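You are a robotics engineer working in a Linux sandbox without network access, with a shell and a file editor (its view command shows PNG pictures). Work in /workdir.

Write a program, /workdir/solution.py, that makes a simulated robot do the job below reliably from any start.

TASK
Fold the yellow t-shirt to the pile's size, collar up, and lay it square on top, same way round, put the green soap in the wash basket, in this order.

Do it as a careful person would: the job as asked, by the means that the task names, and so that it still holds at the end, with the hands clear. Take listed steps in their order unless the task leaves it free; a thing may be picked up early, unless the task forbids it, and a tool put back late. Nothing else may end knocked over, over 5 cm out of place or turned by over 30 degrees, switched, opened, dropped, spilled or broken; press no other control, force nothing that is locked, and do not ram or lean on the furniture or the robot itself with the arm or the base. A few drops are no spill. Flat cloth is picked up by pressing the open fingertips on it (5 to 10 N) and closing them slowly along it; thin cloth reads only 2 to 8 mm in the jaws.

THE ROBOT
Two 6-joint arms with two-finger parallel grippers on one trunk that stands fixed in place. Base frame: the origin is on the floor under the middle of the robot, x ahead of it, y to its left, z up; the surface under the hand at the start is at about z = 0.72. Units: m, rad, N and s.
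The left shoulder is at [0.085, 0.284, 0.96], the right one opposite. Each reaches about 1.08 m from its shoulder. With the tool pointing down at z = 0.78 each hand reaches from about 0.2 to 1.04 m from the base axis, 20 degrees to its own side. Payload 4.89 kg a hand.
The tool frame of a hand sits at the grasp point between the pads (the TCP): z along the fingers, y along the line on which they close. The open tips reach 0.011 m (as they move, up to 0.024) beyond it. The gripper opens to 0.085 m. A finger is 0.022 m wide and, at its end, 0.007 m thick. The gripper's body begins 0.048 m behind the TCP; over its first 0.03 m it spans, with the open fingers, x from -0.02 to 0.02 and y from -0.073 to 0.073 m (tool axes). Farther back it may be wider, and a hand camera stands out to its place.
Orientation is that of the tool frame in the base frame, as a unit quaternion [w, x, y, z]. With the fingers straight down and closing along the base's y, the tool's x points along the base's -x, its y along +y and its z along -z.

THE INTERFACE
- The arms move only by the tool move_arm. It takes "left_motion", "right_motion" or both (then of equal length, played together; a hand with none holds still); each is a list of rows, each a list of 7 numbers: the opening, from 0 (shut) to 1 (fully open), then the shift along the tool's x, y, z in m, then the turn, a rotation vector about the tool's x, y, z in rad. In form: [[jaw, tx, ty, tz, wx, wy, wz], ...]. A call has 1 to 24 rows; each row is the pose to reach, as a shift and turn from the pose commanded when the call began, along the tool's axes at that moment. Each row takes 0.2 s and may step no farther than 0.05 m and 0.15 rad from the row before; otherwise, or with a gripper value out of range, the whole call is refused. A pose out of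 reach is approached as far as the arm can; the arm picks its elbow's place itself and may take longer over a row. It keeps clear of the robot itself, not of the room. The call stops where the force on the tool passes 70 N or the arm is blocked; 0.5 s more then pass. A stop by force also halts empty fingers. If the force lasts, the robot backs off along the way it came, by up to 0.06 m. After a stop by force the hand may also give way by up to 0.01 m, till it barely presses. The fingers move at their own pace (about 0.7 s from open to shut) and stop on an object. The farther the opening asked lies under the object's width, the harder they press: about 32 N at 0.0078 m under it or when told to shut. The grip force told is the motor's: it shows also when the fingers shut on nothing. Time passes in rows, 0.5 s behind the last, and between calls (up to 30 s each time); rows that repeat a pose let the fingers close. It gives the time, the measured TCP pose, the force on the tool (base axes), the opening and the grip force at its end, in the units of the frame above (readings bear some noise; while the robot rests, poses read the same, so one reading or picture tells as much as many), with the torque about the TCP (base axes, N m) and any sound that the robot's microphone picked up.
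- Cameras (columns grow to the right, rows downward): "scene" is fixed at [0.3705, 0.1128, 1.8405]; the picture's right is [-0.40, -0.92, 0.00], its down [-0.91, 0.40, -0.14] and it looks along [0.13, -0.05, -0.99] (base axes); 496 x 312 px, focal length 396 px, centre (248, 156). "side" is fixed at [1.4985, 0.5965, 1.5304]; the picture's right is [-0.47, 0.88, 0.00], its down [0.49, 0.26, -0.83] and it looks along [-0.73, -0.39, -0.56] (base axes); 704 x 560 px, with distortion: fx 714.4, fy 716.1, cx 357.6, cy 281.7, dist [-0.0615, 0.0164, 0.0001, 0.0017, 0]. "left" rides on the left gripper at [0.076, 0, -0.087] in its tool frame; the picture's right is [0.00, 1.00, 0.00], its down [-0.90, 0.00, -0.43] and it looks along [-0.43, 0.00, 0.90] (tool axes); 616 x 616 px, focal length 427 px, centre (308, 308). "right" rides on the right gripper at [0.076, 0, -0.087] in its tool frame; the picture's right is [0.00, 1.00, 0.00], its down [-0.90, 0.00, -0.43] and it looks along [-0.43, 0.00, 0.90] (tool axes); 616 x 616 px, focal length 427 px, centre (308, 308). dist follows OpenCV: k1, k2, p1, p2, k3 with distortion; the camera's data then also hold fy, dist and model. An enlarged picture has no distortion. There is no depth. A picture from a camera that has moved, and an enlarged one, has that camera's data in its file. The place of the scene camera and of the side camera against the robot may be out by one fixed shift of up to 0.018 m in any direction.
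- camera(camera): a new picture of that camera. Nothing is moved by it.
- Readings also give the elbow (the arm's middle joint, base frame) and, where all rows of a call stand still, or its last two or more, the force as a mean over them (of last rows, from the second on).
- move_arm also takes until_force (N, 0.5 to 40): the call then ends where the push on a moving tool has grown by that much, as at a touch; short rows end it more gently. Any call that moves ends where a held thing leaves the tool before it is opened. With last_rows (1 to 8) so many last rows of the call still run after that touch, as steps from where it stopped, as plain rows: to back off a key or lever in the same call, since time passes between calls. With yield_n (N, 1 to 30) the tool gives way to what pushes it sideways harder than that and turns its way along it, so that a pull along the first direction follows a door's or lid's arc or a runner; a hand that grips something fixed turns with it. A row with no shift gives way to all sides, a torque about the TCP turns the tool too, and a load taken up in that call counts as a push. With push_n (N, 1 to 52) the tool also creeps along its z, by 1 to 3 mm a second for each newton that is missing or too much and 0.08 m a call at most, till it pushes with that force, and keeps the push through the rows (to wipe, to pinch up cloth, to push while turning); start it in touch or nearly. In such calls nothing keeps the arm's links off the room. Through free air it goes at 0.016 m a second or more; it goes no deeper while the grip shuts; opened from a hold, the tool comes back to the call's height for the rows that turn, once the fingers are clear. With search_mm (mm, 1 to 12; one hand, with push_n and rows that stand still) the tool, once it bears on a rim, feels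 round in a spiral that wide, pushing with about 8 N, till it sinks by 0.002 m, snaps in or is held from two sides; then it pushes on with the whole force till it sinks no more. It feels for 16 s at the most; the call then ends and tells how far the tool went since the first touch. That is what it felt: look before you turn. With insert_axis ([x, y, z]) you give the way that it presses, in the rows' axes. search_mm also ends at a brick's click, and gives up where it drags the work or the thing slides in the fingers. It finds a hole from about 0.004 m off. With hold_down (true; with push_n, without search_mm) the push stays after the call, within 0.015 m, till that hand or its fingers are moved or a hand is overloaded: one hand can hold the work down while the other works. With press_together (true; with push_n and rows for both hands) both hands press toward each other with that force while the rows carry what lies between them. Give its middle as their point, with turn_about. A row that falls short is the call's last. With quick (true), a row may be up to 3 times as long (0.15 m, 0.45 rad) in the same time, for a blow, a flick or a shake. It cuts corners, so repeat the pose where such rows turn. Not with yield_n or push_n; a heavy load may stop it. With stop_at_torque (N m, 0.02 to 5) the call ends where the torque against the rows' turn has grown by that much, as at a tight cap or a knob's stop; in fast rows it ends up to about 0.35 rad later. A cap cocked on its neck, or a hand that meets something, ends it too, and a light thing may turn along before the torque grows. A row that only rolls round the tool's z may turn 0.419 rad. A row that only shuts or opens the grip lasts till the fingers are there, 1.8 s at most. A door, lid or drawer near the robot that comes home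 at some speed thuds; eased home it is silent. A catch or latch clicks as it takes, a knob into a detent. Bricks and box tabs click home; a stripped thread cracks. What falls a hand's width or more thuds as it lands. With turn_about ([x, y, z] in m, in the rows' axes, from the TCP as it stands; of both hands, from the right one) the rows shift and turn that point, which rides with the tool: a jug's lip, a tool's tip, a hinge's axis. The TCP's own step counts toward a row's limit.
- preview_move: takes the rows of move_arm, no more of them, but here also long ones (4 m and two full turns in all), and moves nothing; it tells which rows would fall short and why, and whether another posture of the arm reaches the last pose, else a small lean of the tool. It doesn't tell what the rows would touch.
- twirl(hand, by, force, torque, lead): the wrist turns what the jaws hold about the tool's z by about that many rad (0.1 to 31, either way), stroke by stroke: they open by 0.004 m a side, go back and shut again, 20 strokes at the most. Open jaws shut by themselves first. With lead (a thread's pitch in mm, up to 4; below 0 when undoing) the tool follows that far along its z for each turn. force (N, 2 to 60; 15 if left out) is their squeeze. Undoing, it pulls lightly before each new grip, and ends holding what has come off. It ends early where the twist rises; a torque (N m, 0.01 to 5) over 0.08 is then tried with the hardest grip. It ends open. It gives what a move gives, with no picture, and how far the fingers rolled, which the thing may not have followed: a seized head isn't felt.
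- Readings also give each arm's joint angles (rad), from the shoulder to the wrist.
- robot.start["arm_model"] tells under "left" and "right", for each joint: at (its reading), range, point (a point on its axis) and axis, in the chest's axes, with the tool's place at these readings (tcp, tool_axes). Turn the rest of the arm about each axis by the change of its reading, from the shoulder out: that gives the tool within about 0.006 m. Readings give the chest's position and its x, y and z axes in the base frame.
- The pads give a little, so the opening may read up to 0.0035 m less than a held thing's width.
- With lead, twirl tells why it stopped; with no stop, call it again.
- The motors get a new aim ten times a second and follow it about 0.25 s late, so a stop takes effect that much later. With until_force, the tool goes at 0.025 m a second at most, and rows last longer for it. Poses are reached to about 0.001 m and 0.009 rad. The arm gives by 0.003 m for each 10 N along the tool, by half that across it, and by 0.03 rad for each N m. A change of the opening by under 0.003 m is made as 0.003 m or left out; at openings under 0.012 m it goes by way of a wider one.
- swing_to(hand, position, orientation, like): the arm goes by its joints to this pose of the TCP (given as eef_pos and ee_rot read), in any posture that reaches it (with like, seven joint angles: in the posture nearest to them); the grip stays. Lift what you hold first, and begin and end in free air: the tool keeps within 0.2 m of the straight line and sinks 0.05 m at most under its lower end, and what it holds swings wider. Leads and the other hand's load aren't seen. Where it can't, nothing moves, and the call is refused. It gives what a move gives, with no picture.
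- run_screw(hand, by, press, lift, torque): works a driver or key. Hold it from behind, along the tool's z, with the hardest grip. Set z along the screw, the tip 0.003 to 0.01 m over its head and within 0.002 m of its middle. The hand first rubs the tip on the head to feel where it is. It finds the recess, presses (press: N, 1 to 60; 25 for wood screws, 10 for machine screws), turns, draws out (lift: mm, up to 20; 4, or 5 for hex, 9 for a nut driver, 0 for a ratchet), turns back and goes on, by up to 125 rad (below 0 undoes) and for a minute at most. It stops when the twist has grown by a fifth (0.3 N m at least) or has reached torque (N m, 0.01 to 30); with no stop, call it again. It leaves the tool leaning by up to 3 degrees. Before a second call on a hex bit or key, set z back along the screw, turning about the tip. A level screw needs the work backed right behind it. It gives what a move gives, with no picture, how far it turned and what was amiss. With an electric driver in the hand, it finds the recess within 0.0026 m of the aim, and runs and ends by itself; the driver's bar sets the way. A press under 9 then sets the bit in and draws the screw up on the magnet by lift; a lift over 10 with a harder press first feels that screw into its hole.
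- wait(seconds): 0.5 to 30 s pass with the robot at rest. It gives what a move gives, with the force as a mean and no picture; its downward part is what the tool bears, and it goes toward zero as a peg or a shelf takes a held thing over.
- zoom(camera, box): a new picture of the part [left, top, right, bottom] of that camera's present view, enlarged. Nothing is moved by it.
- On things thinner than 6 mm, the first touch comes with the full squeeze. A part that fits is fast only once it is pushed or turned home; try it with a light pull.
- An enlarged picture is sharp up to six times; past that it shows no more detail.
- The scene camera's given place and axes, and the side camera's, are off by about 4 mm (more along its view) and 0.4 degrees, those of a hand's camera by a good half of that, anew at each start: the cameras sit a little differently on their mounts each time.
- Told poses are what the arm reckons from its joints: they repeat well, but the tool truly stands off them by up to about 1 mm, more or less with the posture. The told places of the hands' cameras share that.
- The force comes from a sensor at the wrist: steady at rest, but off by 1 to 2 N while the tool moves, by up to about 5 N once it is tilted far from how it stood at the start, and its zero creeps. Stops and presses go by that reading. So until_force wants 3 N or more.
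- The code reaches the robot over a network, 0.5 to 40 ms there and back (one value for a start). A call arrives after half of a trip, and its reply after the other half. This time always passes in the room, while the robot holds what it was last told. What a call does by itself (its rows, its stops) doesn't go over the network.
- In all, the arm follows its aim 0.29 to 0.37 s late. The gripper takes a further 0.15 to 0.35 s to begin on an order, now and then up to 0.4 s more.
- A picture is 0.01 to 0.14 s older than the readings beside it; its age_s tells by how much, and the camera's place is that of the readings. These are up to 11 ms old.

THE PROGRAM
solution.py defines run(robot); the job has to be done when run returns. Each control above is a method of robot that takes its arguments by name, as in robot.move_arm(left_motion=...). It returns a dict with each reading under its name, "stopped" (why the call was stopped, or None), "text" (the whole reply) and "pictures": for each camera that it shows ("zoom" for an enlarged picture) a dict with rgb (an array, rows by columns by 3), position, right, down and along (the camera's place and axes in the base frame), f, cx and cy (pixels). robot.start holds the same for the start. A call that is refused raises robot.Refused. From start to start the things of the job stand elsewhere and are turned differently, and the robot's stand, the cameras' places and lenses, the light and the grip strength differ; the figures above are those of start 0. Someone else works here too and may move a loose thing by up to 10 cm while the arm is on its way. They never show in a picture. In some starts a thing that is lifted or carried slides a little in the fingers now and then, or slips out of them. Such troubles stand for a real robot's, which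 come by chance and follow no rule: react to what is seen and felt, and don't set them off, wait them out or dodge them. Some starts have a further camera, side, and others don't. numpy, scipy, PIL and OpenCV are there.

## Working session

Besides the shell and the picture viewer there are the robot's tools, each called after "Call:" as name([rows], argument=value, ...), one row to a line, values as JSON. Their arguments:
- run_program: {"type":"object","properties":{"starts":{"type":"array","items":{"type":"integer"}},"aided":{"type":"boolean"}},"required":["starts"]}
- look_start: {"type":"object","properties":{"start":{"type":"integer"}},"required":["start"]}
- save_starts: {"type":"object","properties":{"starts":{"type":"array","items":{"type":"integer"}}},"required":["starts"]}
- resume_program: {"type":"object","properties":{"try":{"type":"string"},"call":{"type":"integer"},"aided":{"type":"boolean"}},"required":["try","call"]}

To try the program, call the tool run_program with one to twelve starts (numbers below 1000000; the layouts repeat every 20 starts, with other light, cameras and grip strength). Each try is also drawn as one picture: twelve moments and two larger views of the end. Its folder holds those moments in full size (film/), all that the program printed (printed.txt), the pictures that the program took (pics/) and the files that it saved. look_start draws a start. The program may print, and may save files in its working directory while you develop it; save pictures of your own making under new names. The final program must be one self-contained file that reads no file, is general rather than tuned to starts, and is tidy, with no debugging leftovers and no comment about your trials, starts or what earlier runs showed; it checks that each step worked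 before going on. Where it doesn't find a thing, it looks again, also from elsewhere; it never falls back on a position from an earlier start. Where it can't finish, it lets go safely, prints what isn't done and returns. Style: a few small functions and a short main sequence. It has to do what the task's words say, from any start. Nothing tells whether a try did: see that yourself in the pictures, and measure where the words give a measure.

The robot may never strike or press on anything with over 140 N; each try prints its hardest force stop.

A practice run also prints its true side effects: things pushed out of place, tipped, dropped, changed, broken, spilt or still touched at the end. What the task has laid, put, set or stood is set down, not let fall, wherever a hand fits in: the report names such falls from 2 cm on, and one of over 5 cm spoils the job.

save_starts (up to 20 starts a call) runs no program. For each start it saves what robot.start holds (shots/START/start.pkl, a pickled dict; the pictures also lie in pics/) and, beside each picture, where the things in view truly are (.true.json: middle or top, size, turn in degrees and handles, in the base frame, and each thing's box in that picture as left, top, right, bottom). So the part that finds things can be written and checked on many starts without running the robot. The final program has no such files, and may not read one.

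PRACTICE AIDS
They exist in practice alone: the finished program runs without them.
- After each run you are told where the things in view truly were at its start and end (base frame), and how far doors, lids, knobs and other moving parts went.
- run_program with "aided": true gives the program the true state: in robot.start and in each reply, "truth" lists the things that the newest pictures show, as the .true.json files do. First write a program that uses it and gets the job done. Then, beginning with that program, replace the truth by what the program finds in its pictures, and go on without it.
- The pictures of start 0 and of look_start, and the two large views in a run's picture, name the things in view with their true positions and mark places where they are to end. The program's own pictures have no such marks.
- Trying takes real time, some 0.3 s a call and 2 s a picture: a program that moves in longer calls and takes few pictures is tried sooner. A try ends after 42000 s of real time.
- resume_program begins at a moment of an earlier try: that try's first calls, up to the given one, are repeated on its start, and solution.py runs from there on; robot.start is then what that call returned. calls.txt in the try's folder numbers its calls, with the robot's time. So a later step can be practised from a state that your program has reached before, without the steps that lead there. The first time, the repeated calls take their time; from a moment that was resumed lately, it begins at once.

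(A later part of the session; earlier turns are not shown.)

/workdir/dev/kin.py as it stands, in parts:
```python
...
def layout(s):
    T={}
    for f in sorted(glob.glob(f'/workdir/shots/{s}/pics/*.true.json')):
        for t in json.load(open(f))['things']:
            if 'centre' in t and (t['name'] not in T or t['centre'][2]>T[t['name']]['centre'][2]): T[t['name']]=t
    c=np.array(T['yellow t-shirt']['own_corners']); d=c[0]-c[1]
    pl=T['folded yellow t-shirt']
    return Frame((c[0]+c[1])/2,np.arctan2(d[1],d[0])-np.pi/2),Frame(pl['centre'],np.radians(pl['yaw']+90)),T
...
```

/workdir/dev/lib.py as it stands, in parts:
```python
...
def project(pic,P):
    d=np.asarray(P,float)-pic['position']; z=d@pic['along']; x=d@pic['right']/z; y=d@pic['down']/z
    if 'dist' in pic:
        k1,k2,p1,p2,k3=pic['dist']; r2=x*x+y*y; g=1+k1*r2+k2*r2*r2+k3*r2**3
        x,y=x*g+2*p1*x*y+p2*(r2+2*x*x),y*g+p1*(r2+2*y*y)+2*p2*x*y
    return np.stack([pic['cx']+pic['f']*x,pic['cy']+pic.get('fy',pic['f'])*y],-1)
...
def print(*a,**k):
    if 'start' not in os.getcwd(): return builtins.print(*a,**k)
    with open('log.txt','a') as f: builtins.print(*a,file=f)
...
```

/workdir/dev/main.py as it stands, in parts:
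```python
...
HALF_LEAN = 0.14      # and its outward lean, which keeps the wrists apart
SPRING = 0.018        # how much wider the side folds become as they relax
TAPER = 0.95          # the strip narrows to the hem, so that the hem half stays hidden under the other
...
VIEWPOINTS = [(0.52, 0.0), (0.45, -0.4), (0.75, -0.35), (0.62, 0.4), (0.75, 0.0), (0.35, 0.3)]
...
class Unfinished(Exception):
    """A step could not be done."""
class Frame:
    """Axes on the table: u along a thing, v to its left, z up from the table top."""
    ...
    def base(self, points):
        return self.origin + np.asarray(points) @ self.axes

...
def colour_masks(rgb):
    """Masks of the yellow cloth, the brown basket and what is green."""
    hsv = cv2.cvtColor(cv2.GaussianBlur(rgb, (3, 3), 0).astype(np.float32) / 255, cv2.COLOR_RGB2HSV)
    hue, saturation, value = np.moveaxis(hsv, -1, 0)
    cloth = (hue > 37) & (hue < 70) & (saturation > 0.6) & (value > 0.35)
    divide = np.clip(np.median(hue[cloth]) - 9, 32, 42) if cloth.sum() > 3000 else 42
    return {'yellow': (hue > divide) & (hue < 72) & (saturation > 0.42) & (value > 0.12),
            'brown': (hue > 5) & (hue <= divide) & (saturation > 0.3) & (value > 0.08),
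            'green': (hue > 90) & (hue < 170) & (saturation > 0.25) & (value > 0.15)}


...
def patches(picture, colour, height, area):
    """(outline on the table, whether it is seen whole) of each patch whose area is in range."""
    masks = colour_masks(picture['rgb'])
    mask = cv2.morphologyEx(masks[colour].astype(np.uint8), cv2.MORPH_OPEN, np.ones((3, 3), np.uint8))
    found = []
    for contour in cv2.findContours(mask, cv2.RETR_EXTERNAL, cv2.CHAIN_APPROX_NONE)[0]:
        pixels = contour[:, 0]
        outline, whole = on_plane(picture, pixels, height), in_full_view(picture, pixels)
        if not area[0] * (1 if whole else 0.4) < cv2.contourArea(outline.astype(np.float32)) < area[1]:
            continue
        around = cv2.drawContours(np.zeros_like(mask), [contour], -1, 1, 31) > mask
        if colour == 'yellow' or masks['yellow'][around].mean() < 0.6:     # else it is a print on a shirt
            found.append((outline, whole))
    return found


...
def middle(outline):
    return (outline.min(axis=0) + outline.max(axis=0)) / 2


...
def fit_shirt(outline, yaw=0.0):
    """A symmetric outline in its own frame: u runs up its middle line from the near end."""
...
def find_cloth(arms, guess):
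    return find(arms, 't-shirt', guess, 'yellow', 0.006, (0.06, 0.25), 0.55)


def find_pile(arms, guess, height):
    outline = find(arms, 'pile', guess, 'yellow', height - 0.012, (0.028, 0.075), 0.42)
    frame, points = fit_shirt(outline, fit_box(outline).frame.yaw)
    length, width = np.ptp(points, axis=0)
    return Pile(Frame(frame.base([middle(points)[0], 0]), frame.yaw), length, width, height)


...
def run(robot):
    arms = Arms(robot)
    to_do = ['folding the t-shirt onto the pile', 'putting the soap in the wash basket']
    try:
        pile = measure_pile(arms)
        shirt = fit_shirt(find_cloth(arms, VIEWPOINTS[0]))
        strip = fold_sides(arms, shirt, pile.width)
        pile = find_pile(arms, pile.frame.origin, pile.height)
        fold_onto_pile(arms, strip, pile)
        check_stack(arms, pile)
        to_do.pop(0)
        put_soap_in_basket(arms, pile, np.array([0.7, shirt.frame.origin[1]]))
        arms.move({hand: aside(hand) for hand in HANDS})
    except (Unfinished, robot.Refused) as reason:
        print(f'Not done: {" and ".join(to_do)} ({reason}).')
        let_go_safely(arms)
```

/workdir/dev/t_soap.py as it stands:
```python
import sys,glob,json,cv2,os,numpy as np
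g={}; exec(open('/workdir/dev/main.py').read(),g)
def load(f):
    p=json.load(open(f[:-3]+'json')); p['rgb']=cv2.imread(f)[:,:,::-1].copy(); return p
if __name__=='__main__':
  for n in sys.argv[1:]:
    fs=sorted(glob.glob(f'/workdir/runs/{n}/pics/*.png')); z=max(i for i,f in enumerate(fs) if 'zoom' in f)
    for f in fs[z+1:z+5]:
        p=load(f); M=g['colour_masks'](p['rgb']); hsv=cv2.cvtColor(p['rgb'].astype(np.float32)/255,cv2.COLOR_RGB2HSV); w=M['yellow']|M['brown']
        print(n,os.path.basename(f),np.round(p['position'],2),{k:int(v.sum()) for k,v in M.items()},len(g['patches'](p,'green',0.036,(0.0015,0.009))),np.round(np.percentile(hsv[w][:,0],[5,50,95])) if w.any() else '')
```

View /workdir/dev/v.png

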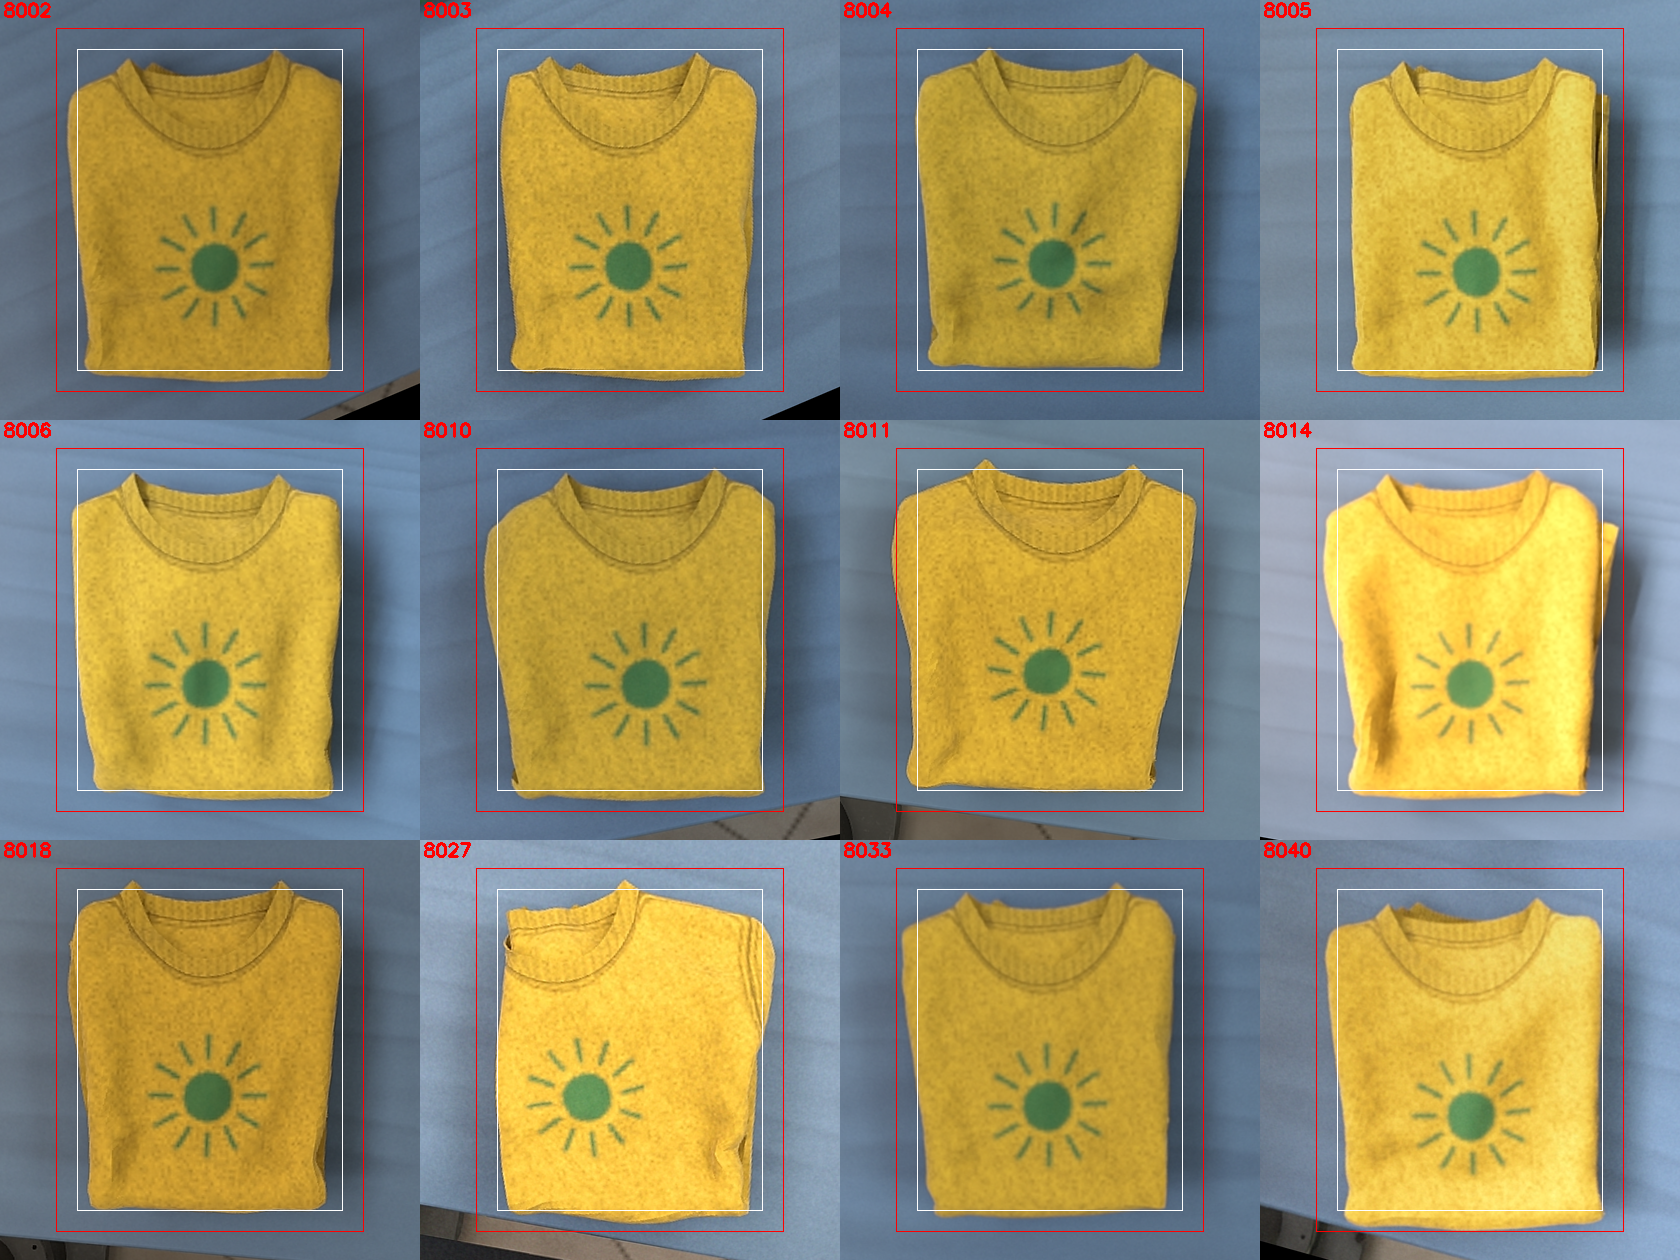

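View /workdir/runs/017_start8027/film.png

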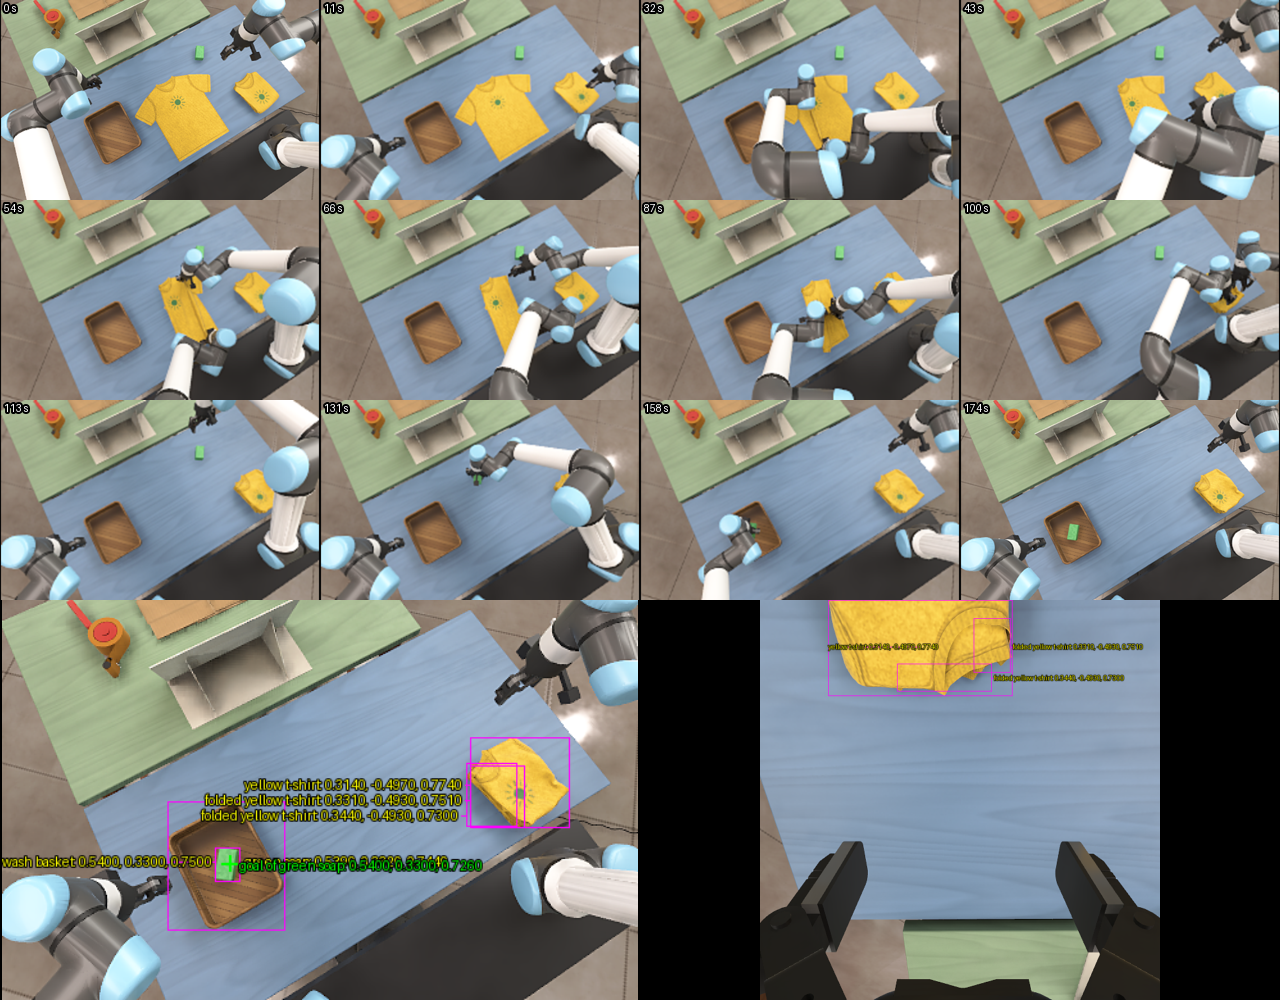

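```bash
cd /workdir; ls runs/017_start8027/pics | grep png | tr '\n' ' '; cat > dev/chk.py <<'EOF'
import sys,glob,cv2,json,numpy as np,os
sys.path.insert(0,'/workdir/dev'); import kin
g={}; exec(open('/workdir/dev/main.py').read(),g)
def load(f):
    p=json.load(open(f[:-3]+'json')); p['rgb']=cv2.imread(f)[:,:,::-1].copy(); return p
d=sys.argv[1]; ims=[]
for f in sorted(glob.glob(d+'/pics/*left.png'))[1:5]:
    p=load(f); m=g['colour_masks'](p['rgb'])['yellow']
    for o,w in g['patches'](p,'yellow',0.006,(0.06,0.25)):
        F,P=g['fit_shirt'](o); print(os.path.basename(f),w,np.round(F.origin,3),round(np.degrees(F.yaw),1),np.round(P.min(0),3),np.round(P.max(0),3),round(cv2.contourArea(o.astype(np.float32)),3))
    ims.append(np.vstack([cv2.resize(p['rgb'][:,:,::-1],(420,420)),cv2.resize(np.dstack([m.astype(np.uint8)*255]*3),(420,420))]))
cv2.imwrite('/workdir/dev/v.png',np.hstack(ims))
EOF
python dev/chk.py runs/017_start8027
```

```text
000_left.png 000_right.png 000_scene.png 000_side.png 003_right.png 006_right.png 014_right.png 017_left.png 021_left.png 037_left.png 053_left.png 057_right.png 086_right.png 089_left.png 092_left.png 095_right.png 099_right.png 102_right.png 113_left.png 117_left.png 121_left.png 135_left.png 138_left.png 017_left.png False [ 0.267 -0.068] 0.1 [-0.001 -0.255] [0.394 0.255] 0.138
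021_left.png True [ 0.22  -0.048] -11.3 [-0.028 -0.206] [0.433 0.189] 0.132
037_left.png True [ 0.229 -0.053] -11.9 [-0.038 -0.158] [0.422 0.13 ] 0.096
053_left.png True [ 0.221 -0.03 ] -10.6 [-0.023 -0.087] [0.433 0.088] 0.067
```

View /workdir/dev/v.png

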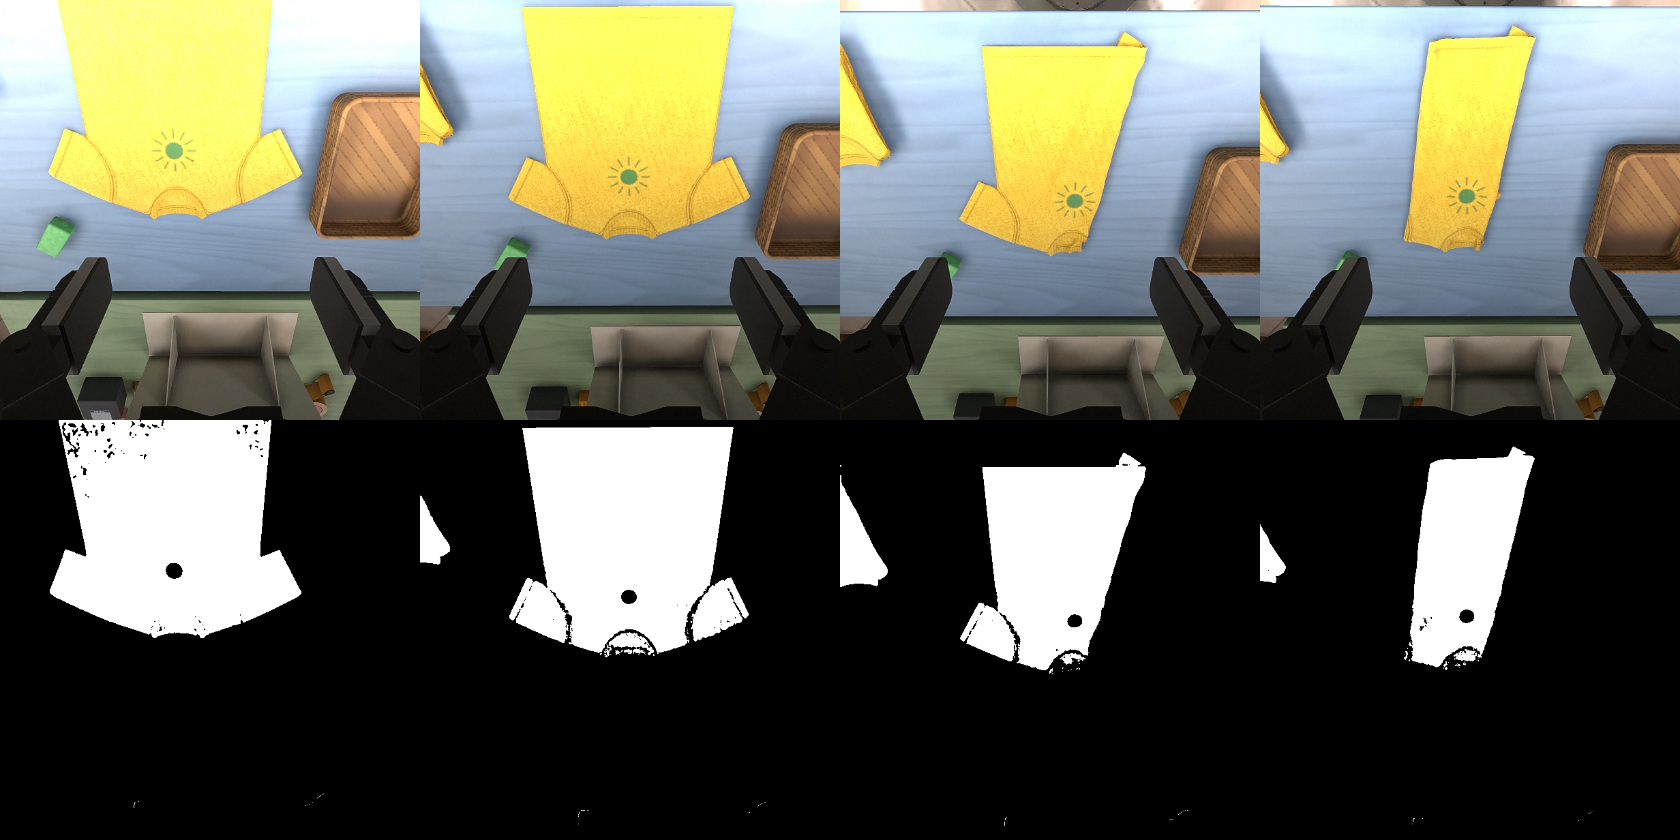

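```bash
cd /workdir; cat > dev/t_stat.py <<'EOF'
import sys,glob,cv2,json,numpy as np,os
sys.path.insert(0,'/workdir/dev'); import kin,lib
HALF=[(0.01,0.156),(0.255,0.156),(0.262,0.205),(0.34,0.245),(0.375,0.168),(0.42,0.07),(0.42,0.03)]
rows=[]; first=[]
for d in sorted(glob.glob('/workdir/runs/*_start*')):
    n=int(d.split('start')[1]); pre=int(d.split('/')[-1][:3])
    if pre<7 or pre in(10,14,15): continue
    fs=[f for f in sorted(glob.glob(d+'/pics/*.png')) if not os.path.basename(f).startswith('000') and 'zoom' not in f]
    L=[f for f in fs if 'left' in f]
    if not L: continue
    k=0
    while k+1<len(L) and int(os.path.basename(L[k+1])[:3])-int(os.path.basename(L[k])[:3])<7: k+=1
    f=L[k]; first.append(f); p=json.load(open(f[:-3]+'json')); rgb=cv2.imread(f)[:,:,::-1].copy(); F,G,T=kin.layout(n%20)
    def m(P):
        a=np.zeros(rgb.shape[:2],np.uint8); cv2.fillPoly(a,[np.round(lib.project(p,np.array(P))).astype(np.int32)],1); a[370:]=0; return a>0
    sm=m([F(u,v,0.003) for u,v in HALF+[(u,-v) for u,v in HALF[::-1]]])
    B=lib.Frame(T['wash basket']['centre'],0); bm=m([B(u*.125,v*.095,0.06) for u,v in((1,1),(1,-1),(-1,-1),(-1,1))])
    hsv=cv2.cvtColor(cv2.GaussianBlur(rgb,(3,3),0).astype(np.float32)/255,cv2.COLOR_RGB2HSV); h,s,v=np.moveaxis(hsv,-1,0); sm&=h<70
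    rows.append((n,*np.percentile(h[sm],[0.5,5,50]),np.percentile(s[sm],1),(v[sm]>0.97).mean(),*(np.percentile(h[bm&(h<70)],[50,99]) if (bm&(h<70)).sum()>50 else (0,0))))
json.dump(first,open('/workdir/dev/first.json','w'))
R=np.array(rows); print(len(R)); print('n  hue.5 hue5 hue50 sat1 clipped | basket50 basket99')
np.set_printoptions(suppress=True,precision=2,linewidth=150)
print(R[np.argsort(-R[:,5])][:10]); print(R[np.argsort(R[:,1])][:6]); print(R[np.argsort(-R[:,7])][:6]); print(np.percentile(R,[0,50,100],axis=0))
EOF
python dev/t_stat.py; cat dev/t_all.py | head -40
```

```text
96
n  hue.5 hue5 hue50 sat1 clipped | basket50 basket99
[[8011.     42.44   43.67   47.51    0.64    0.95   27.69   30.32]
 [4008.     42.35   44.13   48.4     0.65    0.95   29.63   32.08]
 [8027.     41.3    42.61   55.74    0.57    0.83   27.34   30.  ]
 [6016.     43.07   43.43   44.02    0.65    0.5    29.17   31.29]
 [2011.     43.31   43.92   44.91    0.62    0.28   27.83   30.79]
 [4001.     44.44   44.73   45.19    0.62    0.24   28.62   31.9 ]
 [8003.     43.46   43.8    44.3     0.64    0.24   28.62   30.71]
 [4003.     40.48   40.91   41.67    0.69    0.23   27.33   30.  ]
 [5018.     44.23   45.09   46.43    0.63    0.21   30.94   33.41]
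 [4002.     44.9    45.29   45.88    0.63    0.09   30.     32.25]]
[[ 178.     39.03   39.83   41.05    0.7     0.     27.14   30.64]
 [2013.     39.11   39.73   40.49    0.67    0.01   24.83   27.57]
 [1029.     39.31   40.31   41.3     0.71    0.     27.43   31.87]
 [7012.     39.59   40.35   41.57    0.71    0.     27.39   30.61]
 [6011.     39.61   40.18   41.86    0.71    0.     28.     32.  ]
 [  98.     39.85   40.14   40.71    0.7     0.     26.84   28.64]]
[[2019.     49.7    50.     50.6     0.6     0.     34.29   36.84]
 [1014.     45.45   46.05   47.01    0.67    0.     32.5    36.32]
 [8006.     46.12   46.51   47.18    0.62    0.     31.36   36.  ]
 [1021.     44.21   44.87   45.79    0.65    0.     29.23   36.  ]
 [6006.     44.4    45.12   45.83    0.68    0.     32.46   35.52]
 [7013.     47.03   47.43   48.16    0.59    0.     31.3    35.45]]
[[  98.     39.03   39.73   40.49    0.57    0.     24.83   27.57]
 [4511.5    42.51   43.21   43.92    0.66    0.     28.57   31.64]
 [8040.     49.7    50.     55.74    0.71    0.95   34.29   36.84]]
# regression: old and new masks must give the same patches on the saved pictures; no print may pass as soap
import sys; sys.path.insert(0,'/workdir/dev')
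import glob,os,numpy as np,kin,cv2
from t_soap import load,g
old={}; exec(open('/workdir/dev/main_008.py').read(),old)
n=0; worst=0
for d in sorted(glob.glob('/workdir/runs/00[789]_start*')):
    F,G,T=kin.layout(int(d.split('start')[1])%20)
    for f in sorted(glob.glob(d+'/pics/*t.png')):
        if '000_' in f: continue
        p=load(f); n+=1
        for c,h,a in(('yellow',0.02,(0.028,0.25)),('brown',0.06,(0.035,0.1)),('green',0.036,(0.0015,0.012))):
            A=[o for o,w in old['patches'](p,c,h,a) if w]; B=[o for o,w in g['patches'](p,c,h,a) if w]
            if len(A)!=len(B): print(f[14:],c,len(A),len(B),[(np.round(g['middle'](o),2),round(cv2.contourArea(o.astype('f4')),4)) for o in A+B])
            else:
                for x,y in zip(A,B):
                    e=max(np.abs(x.min(0)-y.min(0)).max(),np.abs(x.max(0)-y.max(0)).max())
                    if e>0.004: print(f[14:],c,'differs',round(e,3))
print(n)
```

```bash
cd /workdir; cp dev/main.py dev/main_016.py; python - <<'EOF'
p='dev/main.py'; s=open(p).read()
def rep(a,b):
    global s
    assert s.count(a)==1,(s.count(a),a)
    s=s.replace(a,b)
rep('''    divide = np.clip(np.median(hue[cloth]) - 9, 32, 42) if cloth.sum() > 3000 else 42
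''','''    true_hues = hue[cloth & (value < 0.96)]     # overexposure shifts the hue
    divide = np.clip(np.median(true_hues) - 9, 32, 42) if cloth.sum() > 3000 and true_hues.size else 42
''')
rep('''    found = []
    for contour in''','''    mask = cv2.morphologyEx(mask, cv2.MORPH_CLOSE, np.ones((5, 5), np.uint8))       # bridges seams
    found = []
    for contour in''')
rep('''def find_pile(arms, guess, height):
''','''def find_shirt(arms):
    """The shirt as it lies flat, from a view in which its outline comes out symmetric."""
    spot = VIEWPOINTS[0]
    for shift in ((0, 0), (0.05, 0.04), (0, -0.06), (-0.05, 0.04)):
        shirt = fit_shirt(find_cloth(arms, np.add(spot, shift)))
        if np.mean(cKDTree(shirt.outline).query(shirt.outline * [1, -1])[0] < 0.01) > 0.9:
            return shirt
        spot = shirt.frame.base(middle(shirt.outline))
    raise Unfinished('the t-shirt was not seen lying flat')


def find_pile(arms, guess, height):
''')
rep("shirt = fit_shirt(find_cloth(arms, VIEWPOINTS[0]))\n        strip","shirt = find_shirt(arms)\n        strip")
rep("SPRING = 0.018 ","SPRING = 0.021 ")
open(p,'w').write(s)
EOF
cat > dev/t_stress.py <<'EOF'
# flat-shirt fit on all saved first pictures, also with added exposure and colour cast
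import sys,glob,cv2,json,numpy as np,os
from multiprocessing import Pool
from scipy.spatial import cKDTree
sys.path.insert(0,'/workdir/dev'); import kin
V={}
for k in sys.argv[1:]: V[k]={}; exec(open(f'/workdir/dev/{k}.py').read(),V[k])
C={'as is':(1,1,1),'x1.3':(1.3,1.3,1.3),'x1.6':(1.6,1.6,1.6),'x0.55':(.55,.55,.55),'warm':(1.06,1,.92),'cold':(.94,1,1.08),'warm x1.3':(1.38,1.3,1.2),'cold x1.3':(1.22,1.3,1.4)}
def job(f):
    cv2.setNumThreads(1); n=int(f.split('start')[1].split('/')[0]); F,G,T=kin.layout(n%20); p=json.load(open(f[:-3]+'json')); rgb=cv2.imread(f)[:,:,::-1]; out={}
    for c,gain in C.items():
        p['rgb']=np.clip(rgb*np.array(gain),0,255).astype(np.uint8)
        for k,g in V.items():
            o=[o for o,w in g['patches'](p,'yellow',0.006,(0.06,0.25)) if w]
            if not o: out[c,k]=('none',n,0,0); continue
            S,P=g['fit_shirt'](max(o,key=len)); sym=np.mean(cKDTree(P).query(P*[1,-1])[0]<0.01)
            e=max(np.linalg.norm(S.base([u,0])-np.array(F(u,0,0))[:2]) for u in(0,0.43)); e=max(e,abs(P[:,1].max()-0.256)-0.004)
            out[c,k]=('ok' if e<0.012 and sym>0.9 else 'caught' if sym<=0.9 else 'WRONG',n,e,sym)
    return out
R=Pool(6).map(job,json.load(open('/workdir/dev/first.json')))
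for key in R[0]:
    L=[r[key] for r in R]; ok=[x for x in L if x[0]=='ok']
    print(key,'ok',len(ok),'err mean %.1f max %.1f minsym %.2f'%(1e3*np.mean([x[2] for x in ok]),1e3*max(x[2] for x in ok),min(x[3] for x in ok)),[(x[0],x[1],round(1e3*x[2]),round(float(x[3]),2)) for x in L if x[0]!='ok'][:6])
EOF
time python dev/t_stress.py main_016 main
```

```text
('as is', 'main_016') ok 95 err mean 3.1 max 6.9 minsym 1.00 [('caught', 8027, 63, 0.27)]
('as is', 'main') ok 92 err mean 3.0 max 6.9 minsym 1.00 [('none', 1034, 0, 0.0), ('none', 4004, 0, 0.0), ('none', 6004, 0, 0.0), ('none', 7007, 0, 0.0)]
('x1.3', 'main_016') ok 95 err mean 3.1 max 6.9 minsym 0.99 [('caught', 1026, 2, 0.88)]
('x1.3', 'main') ok 92 err mean 3.0 max 6.9 minsym 1.00 [('none', 1034, 0, 0.0), ('none', 4004, 0, 0.0), ('none', 6004, 0, 0.0), ('none', 7007, 0, 0.0)]
('x1.6', 'main_016') ok 93 err mean 3.2 max 7.9 minsym 0.96 [('caught', 6007, 15, 0.88), ('caught', 7036, 3, 0.81), ('caught', 8027, 133, 0.4)]
('x1.6', 'main') ok 93 err mean 3.2 max 7.9 minsym 0.98 [('none', 6004, 0, 0.0), ('none', 7007, 0, 0.0), ('caught', 8027, 118, 0.74)]
('x0.55', 'main_016') ok 94 err mean 3.1 max 6.9 minsym 1.00 [('none', 6010, 0, 0.0), ('caught', 8027, 65, 0.29)]
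('x0.55', 'main') ok 91 err mean 3.0 max 6.9 minsym 0.98 [('none', 1034, 0, 0.0), ('none', 4004, 0, 0.0), ('none', 6004, 0, 0.0), ('none', 6010, 0, 0.0), ('none', 7007, 0, 0.0)]
('warm', 'main_016') ok 95 err mean 3.1 max 7.2 minsym 1.00 [('WRONG', 8027, 87, 0.93)]
('warm', 'main') ok 92 err mean 3.1 max 7.2 minsym 1.00 [('none', 1034, 0, 0.0), ('none', 4004, 0, 0.0), ('none', 6004, 0, 0.0), ('none', 7007, 0, 0.0)]
('cold', 'main_016') ok 96 err mean 3.1 max 6.8 minsym 1.00 []
('cold', 'main') ok 95 err mean 3.1 max 6.8 minsym 1.00 [('none', 4004, 0, 0.0)]
('warm x1.3', 'main_016') ok 89 err mean 3.2 max 11.0 minsym 0.92 [('caught', 1026, 12, 0.83), ('caught', 2013, 7, 0.87), ('caught', 5029, 69, 0.39), ('caught', 6018, 69, 0.39), ('caught', 8005, 65, 0.41), ('caught', 8014, 69, 0.41)]
('warm x1.3', 'main') ok 92 err mean 3.1 max 7.1 minsym 1.00 [('none', 1034, 0, 0.0), ('none', 4004, 0, 0.0), ('none', 6004, 0, 0.0), ('none', 7007, 0, 0.0)]
('cold x1.3', 'main_016') ok 95 err mean 3.1 max 6.8 minsym 1.00 [('caught', 8027, 8, 0.81)]
('cold x1.3', 'main') ok 94 err mean 3.1 max 6.8 minsym 1.00 [('none', 4004, 0, 0.0), ('caught', 8027, 7, 0.89)]
real	0m16.592s
user	0m30.261s
sys	0m1.853s
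```

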